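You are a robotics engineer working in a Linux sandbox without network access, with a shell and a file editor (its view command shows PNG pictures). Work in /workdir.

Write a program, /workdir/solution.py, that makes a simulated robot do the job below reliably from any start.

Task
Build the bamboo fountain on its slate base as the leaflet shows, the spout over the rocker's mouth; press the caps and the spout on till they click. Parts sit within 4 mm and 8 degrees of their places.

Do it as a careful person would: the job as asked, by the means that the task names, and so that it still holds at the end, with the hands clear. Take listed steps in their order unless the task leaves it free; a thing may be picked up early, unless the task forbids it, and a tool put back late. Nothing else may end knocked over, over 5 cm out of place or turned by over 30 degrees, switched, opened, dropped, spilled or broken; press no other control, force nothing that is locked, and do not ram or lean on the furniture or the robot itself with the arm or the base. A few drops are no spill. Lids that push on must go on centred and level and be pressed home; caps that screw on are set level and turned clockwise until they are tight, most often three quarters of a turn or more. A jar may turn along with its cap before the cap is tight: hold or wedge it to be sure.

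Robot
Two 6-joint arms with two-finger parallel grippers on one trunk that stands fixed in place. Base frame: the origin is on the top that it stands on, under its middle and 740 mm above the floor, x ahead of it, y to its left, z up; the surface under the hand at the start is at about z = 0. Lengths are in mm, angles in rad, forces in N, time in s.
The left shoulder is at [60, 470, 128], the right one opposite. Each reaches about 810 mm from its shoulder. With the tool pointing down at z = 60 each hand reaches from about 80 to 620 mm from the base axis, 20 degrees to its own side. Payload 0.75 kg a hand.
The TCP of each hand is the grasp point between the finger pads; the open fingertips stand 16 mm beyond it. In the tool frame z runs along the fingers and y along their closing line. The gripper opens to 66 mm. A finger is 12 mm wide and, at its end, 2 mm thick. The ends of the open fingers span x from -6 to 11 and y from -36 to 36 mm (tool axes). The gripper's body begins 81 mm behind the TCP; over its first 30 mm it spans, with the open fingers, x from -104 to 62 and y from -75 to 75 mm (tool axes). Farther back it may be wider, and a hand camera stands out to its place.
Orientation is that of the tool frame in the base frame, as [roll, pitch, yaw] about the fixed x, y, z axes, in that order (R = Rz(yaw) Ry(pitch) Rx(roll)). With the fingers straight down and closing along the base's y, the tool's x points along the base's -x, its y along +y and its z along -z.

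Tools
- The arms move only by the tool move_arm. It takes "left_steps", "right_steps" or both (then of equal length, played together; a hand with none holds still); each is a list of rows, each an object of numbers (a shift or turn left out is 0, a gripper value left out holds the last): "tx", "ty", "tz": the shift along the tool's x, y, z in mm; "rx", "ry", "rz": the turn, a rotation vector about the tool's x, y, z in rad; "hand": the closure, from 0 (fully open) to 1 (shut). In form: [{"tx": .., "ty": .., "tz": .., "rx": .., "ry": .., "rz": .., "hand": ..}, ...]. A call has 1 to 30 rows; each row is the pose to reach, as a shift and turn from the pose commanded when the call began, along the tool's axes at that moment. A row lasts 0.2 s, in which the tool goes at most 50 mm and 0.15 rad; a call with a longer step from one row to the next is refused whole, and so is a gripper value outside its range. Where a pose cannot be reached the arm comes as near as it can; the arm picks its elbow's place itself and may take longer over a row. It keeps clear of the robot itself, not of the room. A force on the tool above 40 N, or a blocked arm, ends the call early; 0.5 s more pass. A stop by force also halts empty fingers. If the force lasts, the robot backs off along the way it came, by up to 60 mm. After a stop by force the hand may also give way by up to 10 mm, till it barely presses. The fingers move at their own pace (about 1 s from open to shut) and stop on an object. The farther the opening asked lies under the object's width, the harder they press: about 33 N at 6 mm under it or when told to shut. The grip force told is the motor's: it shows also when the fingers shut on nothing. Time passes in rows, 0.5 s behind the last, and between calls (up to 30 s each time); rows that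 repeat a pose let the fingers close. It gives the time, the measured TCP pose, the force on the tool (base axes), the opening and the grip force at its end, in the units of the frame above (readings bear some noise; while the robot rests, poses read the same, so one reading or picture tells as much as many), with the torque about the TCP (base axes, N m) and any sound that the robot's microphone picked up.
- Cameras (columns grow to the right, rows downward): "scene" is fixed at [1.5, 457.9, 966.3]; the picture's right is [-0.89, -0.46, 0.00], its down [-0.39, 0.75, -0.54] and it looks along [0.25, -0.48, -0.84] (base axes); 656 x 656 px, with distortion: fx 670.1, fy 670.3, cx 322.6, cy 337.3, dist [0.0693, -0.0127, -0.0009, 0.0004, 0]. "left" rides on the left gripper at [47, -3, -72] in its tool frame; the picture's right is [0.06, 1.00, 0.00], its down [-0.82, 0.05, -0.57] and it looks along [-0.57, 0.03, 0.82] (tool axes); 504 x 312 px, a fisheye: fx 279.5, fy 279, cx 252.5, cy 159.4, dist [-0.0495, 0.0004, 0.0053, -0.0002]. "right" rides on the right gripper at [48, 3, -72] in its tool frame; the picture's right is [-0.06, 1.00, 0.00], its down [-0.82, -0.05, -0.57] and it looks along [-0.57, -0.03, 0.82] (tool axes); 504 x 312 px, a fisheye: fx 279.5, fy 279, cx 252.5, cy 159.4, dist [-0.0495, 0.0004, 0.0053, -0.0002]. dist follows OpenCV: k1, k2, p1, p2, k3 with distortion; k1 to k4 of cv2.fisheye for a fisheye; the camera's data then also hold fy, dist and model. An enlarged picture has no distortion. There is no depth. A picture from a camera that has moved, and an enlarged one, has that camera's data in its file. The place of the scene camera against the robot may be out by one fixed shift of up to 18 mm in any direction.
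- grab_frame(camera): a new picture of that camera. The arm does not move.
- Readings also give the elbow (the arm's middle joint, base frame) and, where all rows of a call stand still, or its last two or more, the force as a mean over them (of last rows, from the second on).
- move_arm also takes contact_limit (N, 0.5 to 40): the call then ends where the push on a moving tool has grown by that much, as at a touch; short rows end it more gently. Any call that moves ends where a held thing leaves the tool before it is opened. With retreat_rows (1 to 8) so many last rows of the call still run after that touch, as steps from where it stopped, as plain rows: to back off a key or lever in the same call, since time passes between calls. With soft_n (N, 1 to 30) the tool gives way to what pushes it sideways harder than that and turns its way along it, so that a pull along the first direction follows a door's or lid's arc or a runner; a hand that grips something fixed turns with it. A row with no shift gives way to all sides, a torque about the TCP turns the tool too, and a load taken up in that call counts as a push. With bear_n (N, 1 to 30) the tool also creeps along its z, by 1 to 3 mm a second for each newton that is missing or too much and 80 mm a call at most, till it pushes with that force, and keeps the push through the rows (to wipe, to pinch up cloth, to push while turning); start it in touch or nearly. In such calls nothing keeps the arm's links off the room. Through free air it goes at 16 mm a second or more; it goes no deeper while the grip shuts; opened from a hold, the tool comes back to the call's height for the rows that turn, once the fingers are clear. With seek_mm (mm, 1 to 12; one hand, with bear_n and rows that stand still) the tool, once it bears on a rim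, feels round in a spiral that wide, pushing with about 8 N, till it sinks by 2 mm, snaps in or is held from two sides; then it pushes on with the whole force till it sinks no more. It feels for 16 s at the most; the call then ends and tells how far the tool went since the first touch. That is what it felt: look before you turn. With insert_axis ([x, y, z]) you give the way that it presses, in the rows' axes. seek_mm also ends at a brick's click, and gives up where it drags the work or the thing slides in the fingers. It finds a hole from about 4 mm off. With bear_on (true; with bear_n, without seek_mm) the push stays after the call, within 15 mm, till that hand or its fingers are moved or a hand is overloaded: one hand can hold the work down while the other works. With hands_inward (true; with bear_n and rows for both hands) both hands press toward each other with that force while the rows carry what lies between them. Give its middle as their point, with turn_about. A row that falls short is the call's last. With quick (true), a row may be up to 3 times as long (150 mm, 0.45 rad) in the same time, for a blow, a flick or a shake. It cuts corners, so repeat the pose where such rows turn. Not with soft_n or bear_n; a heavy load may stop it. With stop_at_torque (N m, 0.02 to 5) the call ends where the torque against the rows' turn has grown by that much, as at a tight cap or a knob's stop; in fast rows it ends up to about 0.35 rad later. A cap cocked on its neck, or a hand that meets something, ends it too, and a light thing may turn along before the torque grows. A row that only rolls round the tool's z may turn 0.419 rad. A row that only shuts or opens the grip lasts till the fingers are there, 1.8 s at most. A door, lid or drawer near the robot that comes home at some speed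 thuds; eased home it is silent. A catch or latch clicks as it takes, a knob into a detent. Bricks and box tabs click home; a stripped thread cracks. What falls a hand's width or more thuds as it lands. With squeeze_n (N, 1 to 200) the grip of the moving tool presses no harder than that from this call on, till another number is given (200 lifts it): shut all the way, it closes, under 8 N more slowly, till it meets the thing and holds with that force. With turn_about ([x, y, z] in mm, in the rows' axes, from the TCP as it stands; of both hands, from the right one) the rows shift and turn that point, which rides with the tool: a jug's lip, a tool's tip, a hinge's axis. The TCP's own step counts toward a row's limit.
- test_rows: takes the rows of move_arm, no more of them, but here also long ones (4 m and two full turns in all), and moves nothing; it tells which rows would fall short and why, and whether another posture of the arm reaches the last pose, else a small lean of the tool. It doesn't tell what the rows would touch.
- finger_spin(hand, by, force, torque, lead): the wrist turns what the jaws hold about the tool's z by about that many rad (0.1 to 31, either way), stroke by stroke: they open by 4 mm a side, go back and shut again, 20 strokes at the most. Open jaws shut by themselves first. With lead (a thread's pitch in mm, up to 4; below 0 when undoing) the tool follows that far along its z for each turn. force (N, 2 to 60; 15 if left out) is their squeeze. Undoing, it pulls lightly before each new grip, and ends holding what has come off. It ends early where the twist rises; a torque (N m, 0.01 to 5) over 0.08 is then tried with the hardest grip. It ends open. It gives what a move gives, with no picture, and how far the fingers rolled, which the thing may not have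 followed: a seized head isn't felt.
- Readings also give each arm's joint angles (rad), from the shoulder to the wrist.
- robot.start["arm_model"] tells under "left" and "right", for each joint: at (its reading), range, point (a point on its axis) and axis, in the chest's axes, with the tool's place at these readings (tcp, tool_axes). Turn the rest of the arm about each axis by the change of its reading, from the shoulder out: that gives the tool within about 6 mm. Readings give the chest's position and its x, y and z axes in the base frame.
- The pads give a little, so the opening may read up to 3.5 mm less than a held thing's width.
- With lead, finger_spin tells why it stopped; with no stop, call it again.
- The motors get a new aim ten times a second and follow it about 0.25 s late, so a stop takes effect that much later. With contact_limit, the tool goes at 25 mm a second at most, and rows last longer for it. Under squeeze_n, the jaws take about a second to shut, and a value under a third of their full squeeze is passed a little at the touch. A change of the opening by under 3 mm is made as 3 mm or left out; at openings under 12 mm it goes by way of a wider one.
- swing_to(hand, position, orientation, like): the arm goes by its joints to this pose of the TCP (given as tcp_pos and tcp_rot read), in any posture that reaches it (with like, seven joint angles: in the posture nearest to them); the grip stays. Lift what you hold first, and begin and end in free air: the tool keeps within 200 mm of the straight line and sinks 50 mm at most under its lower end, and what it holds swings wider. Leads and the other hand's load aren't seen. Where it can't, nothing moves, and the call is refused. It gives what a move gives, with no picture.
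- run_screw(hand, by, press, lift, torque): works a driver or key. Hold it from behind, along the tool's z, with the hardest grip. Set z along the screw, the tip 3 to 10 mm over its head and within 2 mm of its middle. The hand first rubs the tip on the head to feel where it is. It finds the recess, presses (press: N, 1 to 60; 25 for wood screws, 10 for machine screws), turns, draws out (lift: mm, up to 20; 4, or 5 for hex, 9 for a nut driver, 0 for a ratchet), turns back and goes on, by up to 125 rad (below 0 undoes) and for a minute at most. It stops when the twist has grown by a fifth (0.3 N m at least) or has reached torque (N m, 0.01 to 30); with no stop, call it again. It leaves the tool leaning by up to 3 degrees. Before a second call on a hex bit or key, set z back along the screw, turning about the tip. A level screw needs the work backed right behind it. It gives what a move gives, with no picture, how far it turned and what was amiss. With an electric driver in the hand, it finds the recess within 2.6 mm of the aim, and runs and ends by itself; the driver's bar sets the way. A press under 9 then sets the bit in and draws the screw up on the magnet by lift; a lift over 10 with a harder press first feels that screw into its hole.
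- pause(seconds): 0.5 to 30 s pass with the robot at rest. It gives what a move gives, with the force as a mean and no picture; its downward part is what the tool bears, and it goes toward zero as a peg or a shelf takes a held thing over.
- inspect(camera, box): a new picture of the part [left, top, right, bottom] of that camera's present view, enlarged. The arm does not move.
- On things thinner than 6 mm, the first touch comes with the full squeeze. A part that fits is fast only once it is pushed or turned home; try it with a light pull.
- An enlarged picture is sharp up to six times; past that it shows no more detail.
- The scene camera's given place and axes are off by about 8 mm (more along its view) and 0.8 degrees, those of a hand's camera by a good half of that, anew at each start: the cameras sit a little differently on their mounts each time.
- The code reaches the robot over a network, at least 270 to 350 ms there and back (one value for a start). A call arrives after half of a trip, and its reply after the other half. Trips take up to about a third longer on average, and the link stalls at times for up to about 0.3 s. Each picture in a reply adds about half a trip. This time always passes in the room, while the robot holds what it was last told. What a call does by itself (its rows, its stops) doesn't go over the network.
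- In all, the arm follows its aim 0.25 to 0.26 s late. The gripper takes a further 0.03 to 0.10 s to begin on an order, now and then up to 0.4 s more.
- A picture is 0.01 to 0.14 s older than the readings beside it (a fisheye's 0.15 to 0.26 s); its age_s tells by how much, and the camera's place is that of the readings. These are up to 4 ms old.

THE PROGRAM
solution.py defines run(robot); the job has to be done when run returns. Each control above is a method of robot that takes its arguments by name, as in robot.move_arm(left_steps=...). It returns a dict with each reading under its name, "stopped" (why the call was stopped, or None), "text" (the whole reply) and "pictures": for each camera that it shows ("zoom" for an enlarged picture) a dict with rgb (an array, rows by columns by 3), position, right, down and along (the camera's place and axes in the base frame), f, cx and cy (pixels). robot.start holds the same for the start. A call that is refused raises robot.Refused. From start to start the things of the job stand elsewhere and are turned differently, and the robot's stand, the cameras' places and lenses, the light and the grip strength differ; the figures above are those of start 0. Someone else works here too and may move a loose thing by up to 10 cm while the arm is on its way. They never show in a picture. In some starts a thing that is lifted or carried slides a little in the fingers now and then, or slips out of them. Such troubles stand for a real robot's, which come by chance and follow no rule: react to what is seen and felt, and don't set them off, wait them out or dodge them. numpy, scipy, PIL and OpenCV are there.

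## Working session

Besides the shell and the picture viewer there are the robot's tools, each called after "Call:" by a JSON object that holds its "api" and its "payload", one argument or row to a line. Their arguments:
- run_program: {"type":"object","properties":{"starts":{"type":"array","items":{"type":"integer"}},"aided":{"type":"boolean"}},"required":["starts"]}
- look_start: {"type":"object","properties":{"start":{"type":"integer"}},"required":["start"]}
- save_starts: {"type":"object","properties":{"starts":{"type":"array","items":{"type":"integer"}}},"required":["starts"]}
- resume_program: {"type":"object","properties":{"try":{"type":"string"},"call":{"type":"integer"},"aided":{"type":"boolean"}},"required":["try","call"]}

Start 0 reads:
time_s: 0.0
left_tcp_pos: [394.4, 468.1, 201.9]
left_tcp_rot: [3.14, -0.019, -3.142]
left_force: [1.6, -0.1, -0.4]
left_moment: [0.0, -0.01, -0.01]
left_opening: 65.9
left_finger_force: 0.0
left_joint angles: [0.007, -0.066, 0.0, 1.737, -0.002, 1.492, 0.005]
left_elbow: [100.0, 469.8, 431.0]
right_tcp_pos: [285.3, -307.0, 306.3]
right_tcp_rot: [-3.129, -0.016, 3.142]
right_force: [-0.1, -0.4, -0.3]
right_moment: [0.0, -0.01, 0.02]
right_opening: 65.9
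right_finger_force: 0.0
right_joint angles: [0.627, -0.225, 0.0, 1.552, 0.0, 1.836, 0.627]
right_elbow: [53.2, -474.9, 434.1]
chest position: [-0.0, -0.0, 127.9]
chest axes: [[1.0, -0.0002, 0.0], [0.0002, 1.0, 0.0], [0.0, 0.0, 1.0]]
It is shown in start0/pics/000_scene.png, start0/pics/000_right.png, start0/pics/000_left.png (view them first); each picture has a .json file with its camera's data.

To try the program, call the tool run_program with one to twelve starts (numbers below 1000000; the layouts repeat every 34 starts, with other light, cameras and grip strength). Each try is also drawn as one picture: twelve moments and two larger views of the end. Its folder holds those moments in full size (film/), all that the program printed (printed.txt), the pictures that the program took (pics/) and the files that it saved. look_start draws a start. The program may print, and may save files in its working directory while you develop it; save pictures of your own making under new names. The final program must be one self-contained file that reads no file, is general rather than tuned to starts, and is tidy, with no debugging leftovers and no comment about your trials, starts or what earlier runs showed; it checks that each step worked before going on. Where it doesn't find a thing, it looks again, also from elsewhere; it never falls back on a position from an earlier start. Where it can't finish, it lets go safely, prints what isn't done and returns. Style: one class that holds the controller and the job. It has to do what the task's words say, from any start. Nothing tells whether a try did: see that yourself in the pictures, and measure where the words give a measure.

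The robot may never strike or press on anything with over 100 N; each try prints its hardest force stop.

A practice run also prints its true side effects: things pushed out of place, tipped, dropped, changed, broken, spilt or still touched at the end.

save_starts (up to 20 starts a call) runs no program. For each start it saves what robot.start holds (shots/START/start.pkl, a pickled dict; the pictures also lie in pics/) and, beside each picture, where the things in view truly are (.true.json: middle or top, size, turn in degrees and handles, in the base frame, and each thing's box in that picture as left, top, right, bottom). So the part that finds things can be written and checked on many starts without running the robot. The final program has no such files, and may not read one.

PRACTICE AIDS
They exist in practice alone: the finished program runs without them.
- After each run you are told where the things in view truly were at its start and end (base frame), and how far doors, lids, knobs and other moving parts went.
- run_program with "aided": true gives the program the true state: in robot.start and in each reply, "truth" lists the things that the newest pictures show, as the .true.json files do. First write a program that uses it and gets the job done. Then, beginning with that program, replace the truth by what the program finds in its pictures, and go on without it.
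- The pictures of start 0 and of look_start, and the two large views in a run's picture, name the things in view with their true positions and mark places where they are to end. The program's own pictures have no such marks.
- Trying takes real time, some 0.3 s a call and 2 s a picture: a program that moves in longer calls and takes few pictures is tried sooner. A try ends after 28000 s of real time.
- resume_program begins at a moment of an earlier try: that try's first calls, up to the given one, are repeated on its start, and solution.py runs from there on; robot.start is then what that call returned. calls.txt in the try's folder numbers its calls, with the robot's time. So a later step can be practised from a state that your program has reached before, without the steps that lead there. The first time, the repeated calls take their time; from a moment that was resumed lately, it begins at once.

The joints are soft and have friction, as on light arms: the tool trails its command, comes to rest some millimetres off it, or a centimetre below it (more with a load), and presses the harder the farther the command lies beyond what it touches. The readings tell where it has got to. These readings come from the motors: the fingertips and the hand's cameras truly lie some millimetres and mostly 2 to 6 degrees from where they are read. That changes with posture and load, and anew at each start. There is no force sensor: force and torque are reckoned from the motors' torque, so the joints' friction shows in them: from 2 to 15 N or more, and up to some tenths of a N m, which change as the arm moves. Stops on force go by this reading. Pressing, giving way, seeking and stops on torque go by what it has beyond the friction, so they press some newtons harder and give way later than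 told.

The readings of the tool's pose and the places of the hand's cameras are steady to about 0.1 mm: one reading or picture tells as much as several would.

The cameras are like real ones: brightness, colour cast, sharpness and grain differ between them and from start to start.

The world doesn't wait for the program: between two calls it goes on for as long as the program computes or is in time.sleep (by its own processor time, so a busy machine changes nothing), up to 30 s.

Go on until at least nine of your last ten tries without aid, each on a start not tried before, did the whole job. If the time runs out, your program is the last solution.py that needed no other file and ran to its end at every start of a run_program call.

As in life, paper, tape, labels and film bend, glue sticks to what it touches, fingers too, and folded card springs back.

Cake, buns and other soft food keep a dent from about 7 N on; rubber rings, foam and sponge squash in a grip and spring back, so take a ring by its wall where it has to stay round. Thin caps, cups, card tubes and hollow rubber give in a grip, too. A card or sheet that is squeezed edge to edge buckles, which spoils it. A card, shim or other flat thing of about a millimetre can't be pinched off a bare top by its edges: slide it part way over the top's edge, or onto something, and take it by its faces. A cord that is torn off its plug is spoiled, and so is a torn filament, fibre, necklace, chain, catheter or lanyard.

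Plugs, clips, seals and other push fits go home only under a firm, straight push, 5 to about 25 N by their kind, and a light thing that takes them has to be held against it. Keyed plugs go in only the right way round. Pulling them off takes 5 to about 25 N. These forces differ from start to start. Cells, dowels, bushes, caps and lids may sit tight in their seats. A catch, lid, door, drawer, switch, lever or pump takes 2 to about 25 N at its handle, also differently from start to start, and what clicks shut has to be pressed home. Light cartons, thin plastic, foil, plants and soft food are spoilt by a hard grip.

```bash
cd /workdir; ls -laR . | head -50; cat start0/pics/*.json; nproc; free -g
```

```text
.:
total 16
drwxr-xr-x  4 agent agent 4096 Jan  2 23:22 .
drwxr-xr-x 22 root  root  4096 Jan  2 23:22 ..
drwxr-xr-x  2 agent agent 4096 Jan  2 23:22 pics
drwxr-xr-x  3 agent agent 4096 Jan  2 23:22 start0

./pics:
total 8
drwxr-xr-x 2 agent agent 4096 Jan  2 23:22 .
drwxr-xr-x 4 agent agent 4096 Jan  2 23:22 ..

./start0:
total 12
drwxr-xr-x 3 agent agent 4096 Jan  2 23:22 .
drwxr-xr-x 4 agent agent 4096 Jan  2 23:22 ..
drwxr-xr-x 2 agent agent 4096 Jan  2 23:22 pics

./start0/pics:
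total 1096
drwxr-xr-x 2 agent agent   4096 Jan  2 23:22 .
drwxr-xr-x 3 agent agent   4096 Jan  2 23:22 ..
-rw-r--r-- 1 agent agent    271 Jan  1  1970 000_left.json
-rw-r--r-- 1 agent agent 190461 Jan  1  1970 000_left.png
-rw-r--r-- 1 agent agent    275 Jan  1  1970 000_right.json
-rw-r--r-- 1 agent agent 229305 Jan  1  1970 000_right.png
-rw-r--r-- 1 agent agent    273 Jan  1  1970 000_scene.json
-rw-r--r-- 1 agent agent 679638 Jan  1  1970 000_scene.png
{"position": [348.1, 466.6, 274.3], "right": [-0.0599, 0.9982, 0.0026], "down": [0.8278, 0.0482, 0.559], "along": [0.5579, 0.0356, -0.8292], "f": 279.5, "cx": 252.5, "cy": 159.4, "fy": 279.0, "dist": [-0.0495, 0.0004, 0.0053, -0.0002], "model": "fisheye", "age_s": 0.175}{"position": [238.9, -303.4, 380.2], "right": [0.0592, 0.9981, -0.0141], "down": [0.8256, -0.0409, 0.5627], "along": [0.5611, -0.0449, -0.8265], "f": 279.5, "cx": 252.5, "cy": 159.4, "fy": 279.0, "dist": [-0.0495, 0.0004, 0.0053, -0.0002], "model": "fisheye", "age_s": 0.215}{"position": [1.5, 457.9, 966.3], "right": [-0.8882, -0.4595, 0.0], "down": [-0.3866, 0.7472, -0.5406], "along": [0.2484, -0.4801, -0.8413], "f": 670.1, "cx": 322.6, "cy": 337.3, "fy": 670.3, "dist": [0.0693, -0.0127, -0.0009, 0.0004, 0], "model": "radial", "age_s": 0.061}2
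               total        used        free      shared  buff/cache   available
Mem:               3           0           3           0           0           3
Swap:              0           0           0
```

View /workdir/start0/pics/000_scene.png

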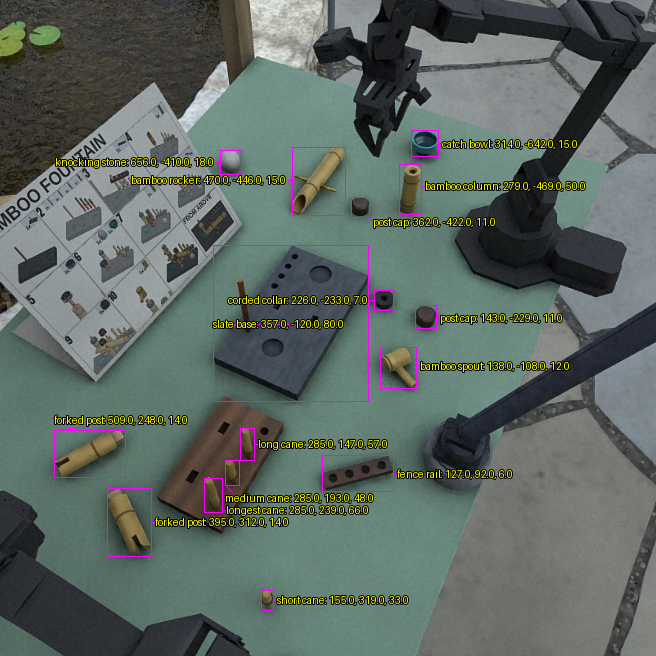

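View /workdir/start0/pics/000_right.png

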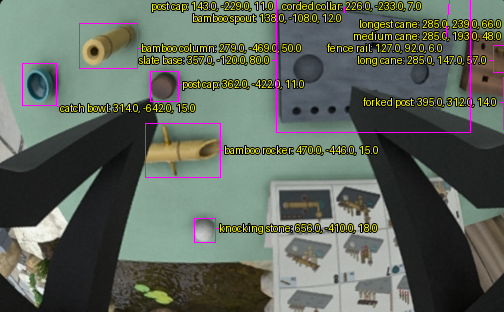

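View /workdir/start0/pics/000_left.png

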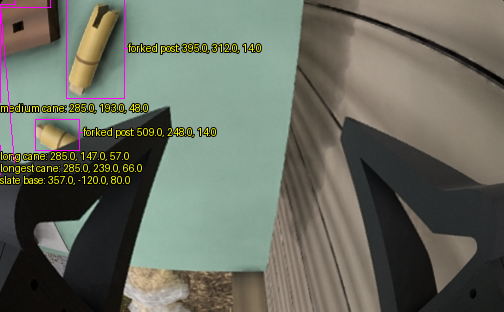

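```bash
cd /workdir; cat > solution.py <<'E'
import numpy as np, pickle
from PIL import Image
def run(robot):
    s=robot.start
    print({k:v for k,v in s.items() if k!='pictures'})
    for i,b in enumerate([[0,80,250,390],[0,190,130,320],[60,130,190,260],[120,85,250,215],[120,180,250,310],[40,260,170,390],[205,240,375,410],[150,390,300,540],[280,120,450,230],[350,280,460,400],[45,420,185,560]]):
        r=robot.inspect(camera='scene',box=b)
        print(r['text'], {k:v for k,v in r['pictures']['zoom'].items() if k!='rgb'}, r['pictures']['zoom']['rgb'].shape)
E
```

```text
(no output)
```

Call:
{"api": "run_program", "payload": {
  "starts": [0],
  "aided": true
}}

```text
start 0: the program ran to its end; ended at 6 s after 11 calls; force stops 0; side effects: none; picture: runs/001_start0/film.png
truly, at the start (base frame, mm): catch bowl middle [314.0, -642.0, 15.0], turned 52.0 degrees; knocking stone middle [656.0, -410.0, 18.0], turned 152.0 degrees; forked post middle [509.0, 248.0, 14.0], turned 151.0 degrees; forked post middle [395.0, 312.0, 14.0], turned -121.0 degrees; bamboo rocker middle [470.0, -446.0, 15.0], turned -91.0 degrees; bamboo column middle [279.0, -469.0, 50.0], turned -143.0 degrees; corded collar middle [226.0, -233.0, 7.0], turned 105.0 degrees; short cane middle [155.0, 319.0, 33.0], turned 85.0 degrees; medium cane middle [285.0, 193.0, 48.0], turned -90.0 degrees; long cane middle [285.0, 147.0, 57.0], turned -90.0 degrees; longest cane middle [285.0, 239.0, 66.0], turned -90.0 degrees; fence rail middle [127.0, 92.0, 6.0], turned 42.0 degrees; post cap middle [362.0, -422.0, 11.0], turned 83.0 degrees; post cap middle [143.0, -229.0, 11.0], turned 39.0 degrees; bamboo spout middle [138.0, -108.0, 12.0], turned 146.0 degrees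; slate base middle [357.0, -120.0, 80.0], turned -90.0 degrees
truly, at the end (base frame, mm): catch bowl middle [314.0, -642.0, 15.0], turned 52.0 degrees; knocking stone middle [656.0, -410.0, 18.0], turned 152.0 degrees; forked post middle [509.0, 248.0, 14.0], turned 151.0 degrees; forked post middle [395.0, 312.0, 14.0], turned -121.0 degrees; bamboo rocker middle [470.0, -446.0, 15.0], turned -91.0 degrees; bamboo column middle [279.0, -469.0, 50.0], turned -143.0 degrees; corded collar middle [226.0, -233.0, 7.0], turned 105.0 degrees; short cane middle [155.0, 319.0, 33.0], turned 85.0 degrees; medium cane middle [285.0, 193.0, 48.0], turned -90.0 degrees; long cane middle [285.0, 147.0, 57.0], turned -90.0 degrees; longest cane middle [285.0, 239.0, 66.0], turned -90.0 degrees; fence rail middle [127.0, 92.0, 6.0], turned 42.0 degrees; post cap middle [362.0, -422.0, 11.0], turned 83.0 degrees; post cap middle [143.0, -229.0, 11.0], turned 39.0 degrees; bamboo spout middle [138.0, -108.0, 12.0], turned 146.0 degrees; slate base middle [357.0, -120.0, 80.0], turned -90.0 degrees
n': array([-0.3866,  0.7472, -0.5406]), 'along': array([ 0.2484, -0.4801, -0.8413]), 'f': 3410.5, 'cx': 1323.5, 'cy': 1044.5, 'age_s': 0.091} (656, 656, 3)
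5.08 times; it has an f, cx and cy of its own {'position': array([  1.5, 457.9, 966.3]), 'right': array([-0.8882, -0.4595,  0.    ]), 'down': array([-0.3866,  0.7472, -0.5406]), 'along': array([ 0.2484, -0.4801, -0.8413]), 'f': 3406.2, 'cx': 1021.3, 'cy': 1269.9, 'age_s': 0.078} (656, 656, 3)
5.07 times; it has an f, cx and cy of its own {'position': array([  1.5, 457.9, 966.3]), 'right': array([-0.8882, -0.4595,  0.    ]), 'down': array([-0.3866,  0.7472, -0.5406]), 'along': array([ 0.2484, -0.4801, -0.8413]), 'f': 3397.7, 'cx': 1021.8, 'cy': 793.2, 'age_s': 0.075} (656, 656, 3)
5.07 times; it has an f, cx and cy of its own {'position': array([  1.5, 457.9, 966.3]), 'right': array([-0.8882, -0.4595,  0.    ]), 'down': array([-0.3866,  0.7472, -0.5406]), 'along': array([ 0.2484, -0.4801, -0.8413]), 'f': 3395.5, 'cx': 1420.7, 'cy': 389.7, 'age_s': 0.112} (656, 656, 3)
3.87 times; it has an f, cx and cy of its own {'position': array([  1.5, 457.9, 966.3]), 'right': array([-0.8882, -0.4595,  0.    ]), 'down': array([-0.3866,  0.7472, -0.5406]), 'along': array([ 0.2484, -0.4801, -0.8413]), 'f': 2590.2, 'cx': 453.5, 'cy': 375.2, 'age_s': 0.098} (656, 656, 3)
4.39 times; it has an f, cx and cy of its own {'position': array([  1.5, 457.9, 966.3]), 'right': array([-0.8882, -0.4595,  0.    ]), 'down': array([-0.3866,  0.7472, -0.5406]), 'along': array([ 0.2484, -0.4801, -0.8413]), 'f': 2944.3, 'cx': 754.9, 'cy': -230.0, 'age_s': 0.059} (656, 656, 3)
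3.87 times; it has an f, cx and cy of its own {'position': array([  1.5, 457.9, 966.3]), 'right': array([-0.8882, -0.4595,  0.    ]), 'down': array([-0.3866,  0.7472, -0.5406]), 'along': array([ 0.2484, -0.4801, -0.8413]), 'f': 2596.3, 'cx': 164.7, 'cy': 952.2, 'age_s': 0.045} (656, 656, 3)
5.47 times; it has an f, cx and cy of its own {'position': array([  1.5, 457.9, 966.3]), 'right': array([-0.8882, -0.4595,  0.    ]), 'down': array([-0.3866,  0.7472, -0.5406]), 'along': array([ 0.2484, -0.4801, -0.8413]), 'f': 3667.3, 'cx': -121.8, 'cy': 313.2, 'age_s': 0.062} (656, 656, 3)
4.73 times; it has an f, cx and cy of its own {'position': array([  1.5, 457.9, 966.3]), 'right': array([-0.8882, -0.4595,  0.    ]), 'down': array([-0.3866,  0.7472, -0.5406]), 'along': array([ 0.2484, -0.4801, -0.8413]), 'f': 3166.7, 'cx': 1298.6, 'cy': -386.7, 'age_s': 0.096} (656, 656, 3)
```

Call:
{"api": "save_starts", "payload": {
  "starts": [0,1,2,3,4,5,6,7,8,9,10,11,12,13,14,15,16,17,18,19]
}}

```text
shots/0: start.pkl, pics/000_scene.true.json, pics/000_right.true.json, pics/000_left.true.json
shots/1: start.pkl, pics/000_scene.true.json, pics/000_right.true.json, pics/000_left.true.json
shots/2: start.pkl, pics/000_scene.true.json, pics/000_right.true.json, pics/000_left.true.json
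shots/3: start.pkl, pics/000_scene.true.json, pics/000_right.true.json, pics/000_left.true.json
shots/4: start.pkl, pics/000_scene.true.json, pics/000_right.true.json, pics/000_left.true.json
shots/5: start.pkl, pics/000_scene.true.json, pics/000_right.true.json, pics/000_left.true.json
shots/6: start.pkl, pics/000_scene.true.json, pics/000_right.true.json, pics/000_left.true.json
shots/7: start.pkl, pics/000_scene.true.json, pics/000_right.true.json, pics/000_left.true.json
shots/8: start.pkl, pics/000_scene.true.json, pics/000_right.true.json, pics/000_left.true.json
shots/9: start.pkl, pics/000_scene.true.json, pics/000_right.true.json, pics/000_left.true.json
shots/10: start.pkl, pics/000_scene.true.json, pics/000_right.true.json, pics/000_left.true.json
shots/11: start.pkl, pics/000_scene.true.json, pics/000_right.true.json, pics/000_left.true.json
shots/12: start.pkl, pics/000_scene.true.json, pics/000_right.true.json, pics/000_left.true.json
shots/13: start.pkl, pics/000_scene.true.json, pics/000_right.true.json, pics/000_left.true.json
shots/14: start.pkl, pics/000_scene.true.json, pics/000_right.true.json, pics/000_left.true.json
shots/15: start.pkl, pics/000_scene.true.json, pics/000_right.true.json, pics/000_left.true.json
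shots/16: start.pkl, pics/000_scene.true.json, pics/000_right.true.json, pics/000_left.true.json
shots/17: start.pkl, pics/000_scene.true.json, pics/000_right.true.json, pics/000_left.true.json
shots/18: start.pkl, pics/000_scene.true.json, pics/000_right.true.json, pics/000_left.true.json
shots/19: start.pkl, pics/000_scene.true.json, pics/000_right.true.json, pics/000_left.true.json
```

```bash
cd /workdir; ls -R runs/001_start0; cat runs/001_start0/printed.txt | head -c 9000; echo; cat shots/0/pics/000_scene.true.json; cat runs/001_start0/calls.txt
```

```text
runs/001_start0:
calls.txt
film
film.png
pics
printed.txt
solution.py

runs/001_start0/film:
00_0s.png
01_0s.png
02_0s.png
03_6s.png
04_6s.png
05_6s.png
06_6s.png
07_6s.png
08_6s.png
09_6s.png
10_6s.png
11_6s.png

runs/001_start0/pics:
000_left.json
000_left.png
000_right.json
000_right.png
000_scene.json
000_scene.png
001_zoom.json
001_zoom.png
002_zoom.json
002_zoom.png
003_zoom.json
003_zoom.png
004_zoom.json
004_zoom.png
005_zoom.json
005_zoom.png
006_zoom.json
006_zoom.png
007_zoom.json
007_zoom.png
008_zoom.json
008_zoom.png
009_zoom.json
009_zoom.png
010_zoom.json
010_zoom.png
011_zoom.json
011_zoom.png
{'stopped': None, 'text': 'time_s: 0.0\nleft_tcp_pos: [394.4, 468.1, 201.9]\nleft_tcp_rot: [3.14, -0.019, -3.142]\nleft_force: [1.6, -0.1, -0.4]\nleft_moment: [0.0, -0.01, -0.01]\nleft_opening: 65.9\nleft_finger_force: 0.0\nleft_joint angles: [0.007, -0.066, 0.0, 1.737, -0.002, 1.492, 0.005]\nleft_elbow: [100.0, 469.8, 431.0]\nright_tcp_pos: [285.3, -307.0, 306.3]\nright_tcp_rot: [-3.129, -0.016, 3.142]\nright_force: [-0.1, -0.4, -0.3]\nright_moment: [0.0, -0.01, 0.02]\nright_opening: 65.9\nright_finger_force: 0.0\nright_joint angles: [0.627, -0.225, 0.0, 1.552, 0.0, 1.836, 0.627]\nright_elbow: [53.2, -474.9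, 434.1]\nchest position: [-0.0, -0.0, 127.9]\nchest axes: [[1.0, -0.0002, 0.0], [0.0002, 1.0, 0.0], [0.0, 0.0, 1.0]]', 'time_s': 0.0, 'left_tcp_pos': [394.4, 468.1, 201.9], 'left_tcp_rot': [3.14, -0.019, -3.142], 'left_force': [1.6, -0.1, -0.4], 'left_moment': [0.0, -0.01, -0.01], 'left_opening': 65.9, 'left_finger_force': 0.0, 'left_joint angles': [0.007, -0.066, 0.0, 1.737, -0.002, 1.492, 0.005], 'left_elbow': [100.0, 469.8, 431.0], 'right_tcp_pos': [285.3, -307.0, 306.3], 'right_tcp_rot': [-3.129, -0.016, 3.142], 'right_force': [-0.1, -0.4, -0.3], 'right_moment': [0.0, -0.01, 0.02], 'right_opening': 65.9, 'right_finger_force': 0.0, 'right_joint angles': [0.627, -0.225, 0.0, 1.552, 0.0, 1.836, 0.627], 'right_elbow': [53.2, -474.9, 434.1], 'chest position': [-0.0, -0.0, 127.9], 'chest axes': [[1.0, -0.0002, 0.0], [0.0002, 1.0, 0.0], [0.0, 0.0, 1.0]], 'truth': [{'name': 'catch bowl', 'centre': [314.0, -642.0, 15.0], 'size': [56.0, 56.0, 30.0], 'yaw': 52.0, 'tilt': 0, 'foot_top_z': [0.0, 30.0]}, {'name': 'knocking stone', 'centre': [656.0, -410.0, 18.0], 'size': [40.0, 38.0, 36.0], 'yaw': 152.0, 'tilt': 0, 'foot_top_z': [0.0, 36.0]}, {'name': 'forked post', 'centre': [509.0, 248.0, 14.0], 'size': [28.0, 28.0, 103.0], 'yaw': 151.0, 'tilt': 90, 'foot_top_z': [0.0, 28.0]}, {'name': 'forked post', 'centre': [395.0, 312.0, 14.0], 'size': [28.0, 28.0, 103.0], 'yaw': -121.0, 'tilt': 90, 'foot_top_z': [0.0, 28.0]}, {'name': 'bamboo rocker', 'centre': [470.0, -446.0, 15.0], 'size': [185.0, 94.0, 29.0], 'yaw': -91.0, 'tilt': 0, 'foot_top_z': [0.0, 29.0]}, {'name': 'bamboo column', 'centre': [279.0, -469.0, 50.0], 'size': [30.0, 29.0, 100.0], 'yaw': -143.0, 'tilt': 0, 'foot_top_z': [0.0, 100.0]}, {'name': 'corded collar', 'centre': [226.0, -233.0, 7.0], 'size': [35.0, 33.0, 13.0],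 'yaw': 105.0, 'tilt': 0, 'foot_top_z': [0.0, 13.0]}, {'name': 'short cane', 'centre': [155.0, 319.0, 33.0], 'size': [17.0, 17.0, 66.0], 'yaw': 85.0, 'tilt': 0, 'foot_top_z': [0.0, 66.0]}, {'name': 'medium cane', 'centre': [285.0, 193.0, 48.0], 'size': [17.0, 17.0, 84.0], 'yaw': -90.0, 'tilt': 0, 'foot_top_z': [6.0, 90.0]}, {'name': 'long cane', 'centre': [285.0, 147.0, 57.0], 'size': [17.0, 17.0, 102.0], 'yaw': -90.0, 'tilt': 0, 'foot_top_z': [6.0, 108.0]}, {'name': 'longest cane', 'centre': [285.0, 239.0, 66.0], 'size': [17.0, 17.0, 120.0], 'yaw': -90.0, 'tilt': 0, 'foot_top_z': [6.0, 126.0]}, {'name': 'fence rail', 'centre': [127.0, 92.0, 6.0], 'size': [108.0, 24.0, 12.0], 'yaw': 42.0, 'tilt': 0, 'foot_top_z': [0.0, 12.0]}, {'name': 'post cap', 'centre': [362.0, -422.0, 11.0], 'size': [36.0, 36.0, 21.0], 'yaw': 83.0, 'tilt': 0, 'foot_top_z': [0.0, 21.0]}, {'name': 'post cap', 'centre': [143.0, -229.0, 11.0], 'size': [36.0, 36.0, 21.0], 'yaw': 39.0, 'tilt': 0, 'foot_top_z': [0.0, 21.0]}, {'name': 'bamboo spout', 'centre': [138.0, -108.0, 12.0], 'size': [30.0, 69.0, 43.0], 'yaw': 146.0, 'tilt': 90, 'foot_top_z': [-9.0, 32.0]}, {'name': 'slate base', 'centre': [357.0, -120.0, 80.0], 'size': [280.0, 174.0, 159.0], 'yaw': -90.0, 'tilt': 0, 'foot_top_z': [0.0, 159.0]}], 'arm_model': {'left': {'at': [0.00628, -0.06562, 0.0, 1.73608, -0.00175, 1.49173, 0.00506], 'range': [[-3.05433, 3.05433], [-1.81514, 1.22173], [0.0, 0.0], [0.03491, 3.10669], [-3.05433, 3.05433], [-1.8326, 2.19911], [-3.05433, 3.05433]], 'point': [[60.0, 470.0, -48.0], [60.0, 470.0, 0.0], [60.0, 470.0, 0.0], [99.8, 469.8, 303.3], [298.8, 468.5, 283.4], [398.3, 467.9, 273.4], [396.1, 468.1, 168.7]], 'axis': [[0.0, 0.0, -1.0], [0.0062, 1.0, 0.0], [0.0, 0.0, 0.0], [0.0062, 1.0, 0.0], [-0.995, 0.0062, 0.0996],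 [0.0064, 1.0, 0.0017], [0.0207, -0.0018, 0.9998]], 'slides': [False, False, False, False, False, False, False], 'tcp': [394.2, 468.3, 73.7], 'tool_axes': [[-0.9998, 0.0004, 0.0199], [0.0005, 1.0, 0.0018], [-0.0199, 0.0018, -0.9998]]}, 'right': {'at': [0.62675, -0.22462, 0.0, 1.55177, -0.00017, 1.83574, 0.62605], 'range': [[-3.05433, 3.05433], [-1.81514, 1.22173], [0.0, 0.0], [0.03491, 3.10669], [-3.05433, 3.05433], [-1.8326, 2.19911], [-3.05433, 3.05433]], 'point': [[60.0, -470.0, -48.0], [60.0, -470.0, 0.0], [60.0, -470.0, 0.0], [52.9, -475.2, 305.8], [210.1, -361.3, 354.0], [288.7, -304.4, 378.1], [286.9, -305.7, 273.4]], 'axis': [[0.0, 0.0, 1.0], [-0.5865, 0.8099, 0.0], [0.0, 0.0, 0.0], [-0.5865, 0.8099, 0.0], [0.786, 0.5692, 0.2413], [-0.5865, 0.8099, -0.0001], [-0.0171, -0.0125, -0.9998]], 'slides': [False, False, False, False, False, False, False], 'tcp': [285.3, -306.9, 178.4], 'tool_axes': [[-0.9999, 0.0003, 0.0163], [0.0001, 0.9999, -0.0125], [-0.0163, -0.0125, -0.9998]]}}}
2.14 times; it has an f, cx and cy of its own {'position': array([  1.5, 457.9, 966.3]), 'right': array([-0.8882, -0.4595,  0.    ]), 'down': array([-0.3866,  0.7472, -0.5406]), 'along': array([ 0.2484, -0.4801, -0.8413]), 'f': 1432.3, 'cx': 709.1, 'cy': 543.4, 'age_s': 0.051} (656, 656, 3)
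5.09 times; it has an f, cx and cy of its own {'position': array([  1.5, 457.9, 966.3]), 'right': array([-0.8882, -0.4595,  0.    ]), 'down': array([-0.3866,  0.7472, -0.5406]), 'along': array([ 0.2484, -0.4801, -0.8413]), 'f': 3408.4, 'cx': 1622.1, 'cy': 741.9, 'age_s': 0.104} (656, 656, 3)
5.09 times; it has an f, cx and cy of its own {'position': array([  1.5, 457.9, 966.3]), 'right': array([-0.8882, -0.4595,  0.    ]), 'down': array([-0.3866,  0.7472, -0.5406]), 'along': array([ 0.2484, -0.4801, -0.8413]), 'f': 3410.5, 'cx': 1323.5, 'cy': 1044.5, 'age_s': 0.091} (656, 656, 3)
5.08 times; it has an f, cx and cy of its own {'position': array([  1.5, 457.9, 966.3]), 'right': array([-0.8882, -0.4595,  0.    ]), 'down': array([-0.3866,  0.7472, -0.5406]), 'along': array([ 0.2484, -0.4801, -0.8413]), 'f': 3406.2, 'cx': 1021.3, 'cy': 1269.9, 'age_s': 0.078} (656, 656, 3)
5.07 times; it has an f, cx and cy of its own {'position': array([  1.5, 457.9, 966.3]), 'right': array([-0.8882, -0.4595,  0.    ]), 'down': array([-0.3866,  0.7472, -0.5406]), 'along': array([ 0.2484, -0.4801, -0.8413]), 'f': 3397.7, 'cx': 1021.8, 'cy': 793.2, 'age_s': 0.075} (656, 656, 3)
5.07 times; it has an f, cx and cy of its own {'position': array([  1.5, 457.9, 966.3]), 'right': array([-0.8882, -0.4595,  0.    ]), 'down': array([-0.3866,  0.7472, -0.5406]), 'along': array([ 0.2484, -0.4801, -0.8413]), 'f': 3395.5, 'cx': 1420.7, 'cy': 389.7, 'age_s': 0.112} (656, 656, 3)
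3.87 times; it has an f, cx and cy of its own {'position': array([  1.5, 457.9, 966.3]), 'right': array([-0.8882, -0.4595,  0.    ]), 'down': array([-0.3866,  0.7472, -0.5406]), 'along': array([ 0.2484, -0.4801, -0.8413]), 'f': 2590.2, 'cx': 453.5, 'cy': 375.2, 'age_s': 0.098} (656, 656, 3)
4.39 times; it has an f, cx and cy of its own {'position': array([  1.5, 457.9, 966.3]), 'right': array([-0.8882, -0.4595,  0.    ]), 'down': array([-0.3866,  0.7472, -0.5406]), 'along': array([ 0.2484, -0.4801, -0.8413]), 'f': 2944.3, 'cx': 754.9, 'cy': -230.0, 'age_s': 0.059} (656, 656, 3)
3.87 times; it has an f, cx and cy of its own {'position': array([  1.5, 457.9, 966.3]), 'right': array([-0.8882, -0.4595,  0.    ]), 'down': array([-0.3866,  0.7472, -0.5406]), 'along': array([ 0.2484, -0.4801, -0.8413]), 'f': 2596.3, 'cx': 164.7, 'cy': 952.2, 'age_s': 0.045} (656, 656, 3)
5.47 times; it has an f, cx and cy of its own {'position': array([  1.5, 457.9, 966.3]), 'right': array([-0.8882, -0.4595,  0.    ]), 'down': array([-0.3866,  0.7472, -0.5406]), 'along': array([ 0.2484, -0.4801, -0.8413]), 'f': 3667.3, 'cx': -121.8, 'cy': 313.2, 'age_s': 0.062} (656, 656, 3)
4.73 times; it has an f, cx and cy of its own {'position': array([  1.5, 457.9, 966.3]), 'right': array([-0.8882, -0.4595,  0.    ]), 'down': array([-0.3866,  0.7472, -0.5406]), 'along': array([ 0.2484, -0.4801, -0.8413]), 'f': 3166.7, 'cx': 1298.6, 'cy': -386.7, 'age_s': 0.096} (656, 656, 3)

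{"time_s": 0.0, "things": [{"name": "catch bowl", "centre": [314.0, -642.0, 15.0], "size": [56.0, 56.0, 30.0], "yaw": 52.0, "tilt": 0, "foot_top_z": [0.0, 30.0], "box": [411, 130, 438, 156]}, {"name": "knocking stone", "centre": [656.0, -410.0, 18.0], "size": [40.0, 38.0, 36.0], "yaw": 152.0, "tilt": 0, "foot_top_z": [0.0, 36.0], "box": [220, 150, 241, 174]}, {"name": "forked post", "centre": [509.0, 248.0, 14.0], "size": [28.0, 28.0, 103.0], "yaw": 151.0, "tilt": 90, "foot_top_z": [0.0, 28.0], "box": [54, 430, 125, 477]}, {"name": "forked post", "centre": [395.0, 312.0, 14.0], "size": [28.0, 28.0, 103.0], "yaw": -121.0, "tilt": 90, "foot_top_z": [0.0, 28.0], "box": [107, 488, 151, 556]}, {"name": "bamboo rocker", "centre": [470.0, -446.0, 15.0], "size": [185.0, 94.0, 29.0], "yaw": -91.0, "tilt": 0, "foot_top_z": [0.0, 29.0], "box": [292, 147, 345, 215]}, {"name": "bamboo column", "centre": [279.0, -469.0, 50.0], "size": [30.0, 29.0, 100.0], "yaw": -143.0, "tilt": 0, "foot_top_z": [0.0, 100.0], "box": [399, 164, 421, 214]}, {"name": "corded collar", "centre": [226.0, -233.0, 7.0], "size": [35.0, 33.0, 13.0], "yaw": 105.0, "tilt": 0, "foot_top_z": [0.0, 13.0], "box": [374, 290, 393, 310]}, {"name": "short cane", "centre": [155.0, 319.0, 33.0], "size": [17.0, 17.0, 66.0], "yaw": 85.0, "tilt": 0, "foot_top_z": [0.0, 66.0], "box": [261, 590, 273, 610]}, {"name": "medium cane", "centre": [285.0, 193.0, 48.0], "size": [17.0, 17.0, 84.0], "yaw": -90.0, "tilt": 0, "foot_top_z": [6.0, 90.0], "box": [225, 460, 239, 485]}, {"name": "long cane", "centre": [285.0, 147.0, 57.0], "size": [17.0, 17.0, 102.0], "yaw": -90.0, "tilt": 0, "foot_top_z": [6.0, 108.0], "box": [240, 428, 254, 460]}, {"name": "longest cane", "centre": [285.0, 239.0, 66.0], "size": [17.0, 17.0, 120.0], "yaw": -90.0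, "tilt": 0, "foot_top_z": [6.0, 126.0], "box": [204, 478, 222, 512]}, {"name": "fence rail", "centre": [127.0, 92.0, 6.0], "size": [108.0, 24.0, 12.0], "yaw": 42.0, "tilt": 0, "foot_top_z": [0.0, 12.0], "box": [322, 455, 393, 491]}, {"name": "post cap", "centre": [362.0, -422.0, 11.0], "size": [36.0, 36.0, 21.0], "yaw": 83.0, "tilt": 0, "foot_top_z": [0.0, 21.0], "box": [351, 197, 369, 217]}, {"name": "post cap", "centre": [143.0, -229.0, 11.0], "size": [36.0, 36.0, 21.0], "yaw": 39.0, "tilt": 0, "foot_top_z": [0.0, 21.0], "box": [415, 305, 436, 328]}, {"name": "bamboo spout", "centre": [138.0, -108.0, 12.0], "size": [30.0, 69.0, 43.0], "yaw": 146.0, "tilt": 90, "foot_top_z": [-9.0, 32.0], "box": [380, 347, 416, 388]}, {"name": "slate base", "centre": [357.0, -120.0, 80.0], "size": [280.0, 174.0, 159.0], "yaw": -90.0, "tilt": 0, "foot_top_z": [0.0, 159.0], "box": [213, 245, 368, 401]}]}1 0.2 s inspect
2 0.7 s inspect
3 1.2 s inspect
4 1.8 s inspect
5 2.3 s inspect
6 2.9 s inspect
7 3.4 s inspect
8 3.9 s inspect
9 4.5 s inspect
10 5.0 s inspect
11 5.5 s inspect
```

View /workdir/runs/001_start0/pics/001_zoom.png

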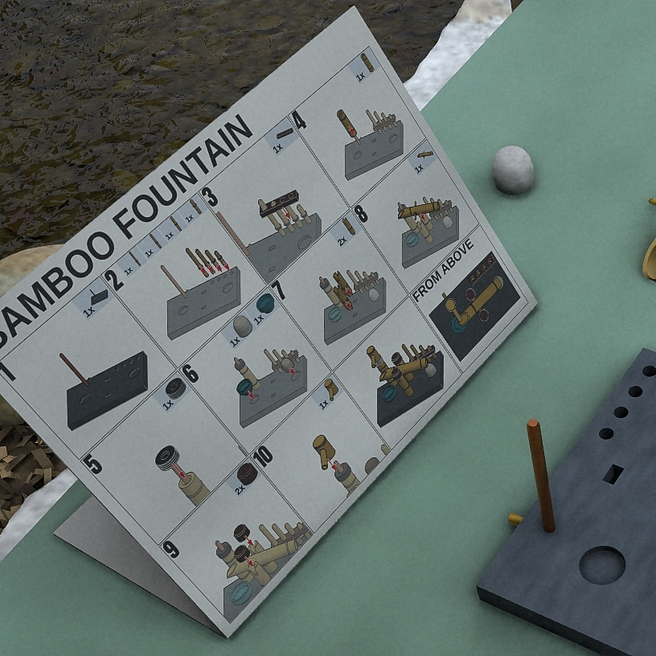

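View /workdir/runs/001_start0/film.png

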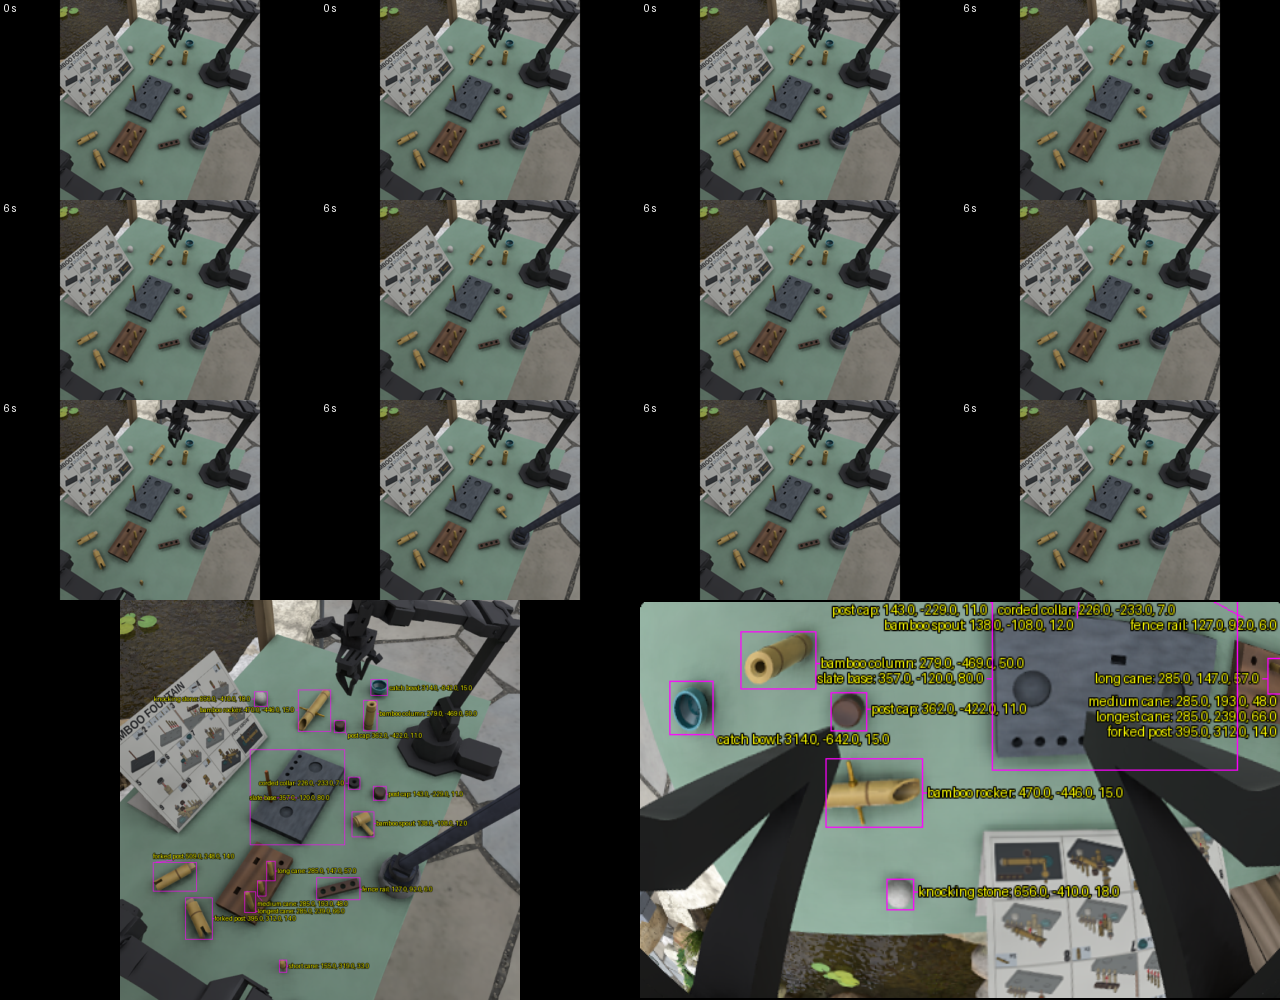

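```bash
cd /workdir; mkdir -p tmp; cat > tmp/leaf.py <<'E'
import cv2, json, numpy as np
P='runs/001_start0/pics/'
def K(i):
    j=json.load(open(P+'%03d_zoom.json'%i)); return np.array([[j['f'],0,j['cx']],[0,j['f'],j['cy']],[0,0,1]])
src=np.float32([[-45,330],[355,6],[538,306],[230,638]])
W,H=2000,1400
Hm=cv2.getPerspectiveTransform(src,np.float32([[0,0],[W,0],[W,H],[0,H]]))
out=cv2.warpPerspective(cv2.imread(P+'001_zoom.png'),Hm,(W,H),flags=cv2.INTER_CUBIC)
for i in range(2,7):
    M=Hm@K(1)@np.linalg.inv(K(i))
    im=cv2.imread(P+'%03d_zoom.png'%i)
    w=cv2.warpPerspective(im,M,(W,H),flags=cv2.INTER_CUBIC)
    m=cv2.erode(cv2.warpPerspective(np.ones(im.shape[:2],np.uint8),M,(W,H)),np.ones((9,9)))
    out[m>0]=w[m>0]
out=np.clip(out*1.5,0,255).astype(np.uint8)
cv2.imwrite('tmp/leaf.png',out)
E
python3 tmp/leaf.py
```

```text
(no output)
```

View /workdir/tmp/leaf.png

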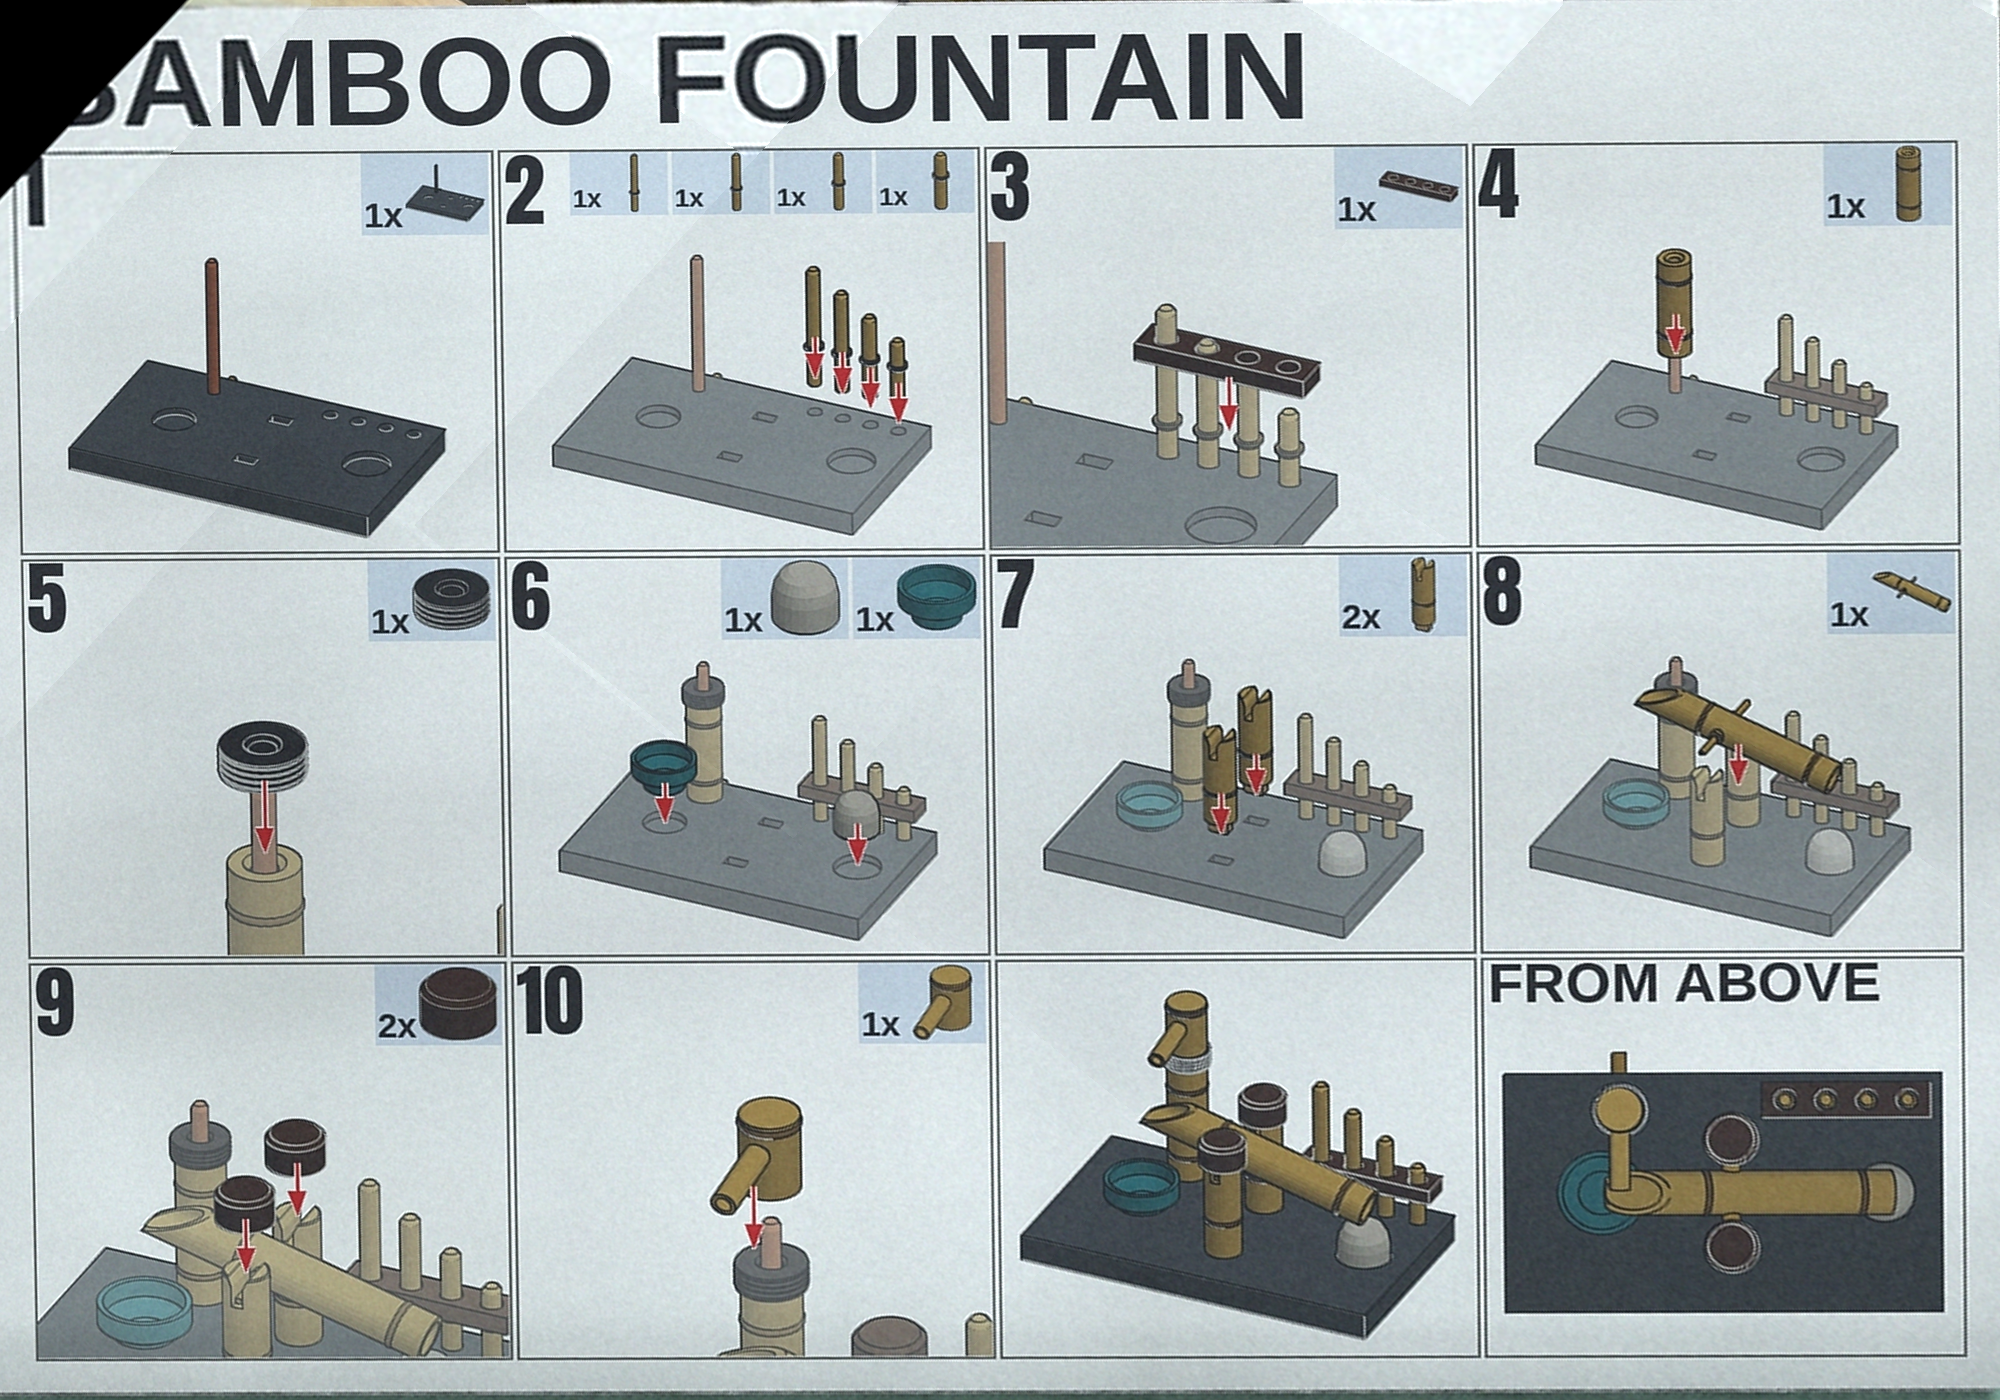

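```bash
cd /workdir; python3 - <<'E'
import cv2, numpy as np
P='runs/001_start0/pics/'
ims=[cv2.imread(P+'%03d_zoom.png'%i) for i in (7,8,9,10,11)]
ims.append(cv2.imread(P+'000_scene.png'))
cv2.imwrite('tmp/a.png',np.vstack([np.hstack(ims[:3]),np.hstack(ims[3:])]))
ims=[cv2.imread('shots/%d/pics/000_scene.png'%i) for i in range(1,7)]
cv2.imwrite('tmp/b.png',np.vstack([np.hstack(ims[:3]),np.hstack(ims[3:])]))
E
```

```text
(no output)
```

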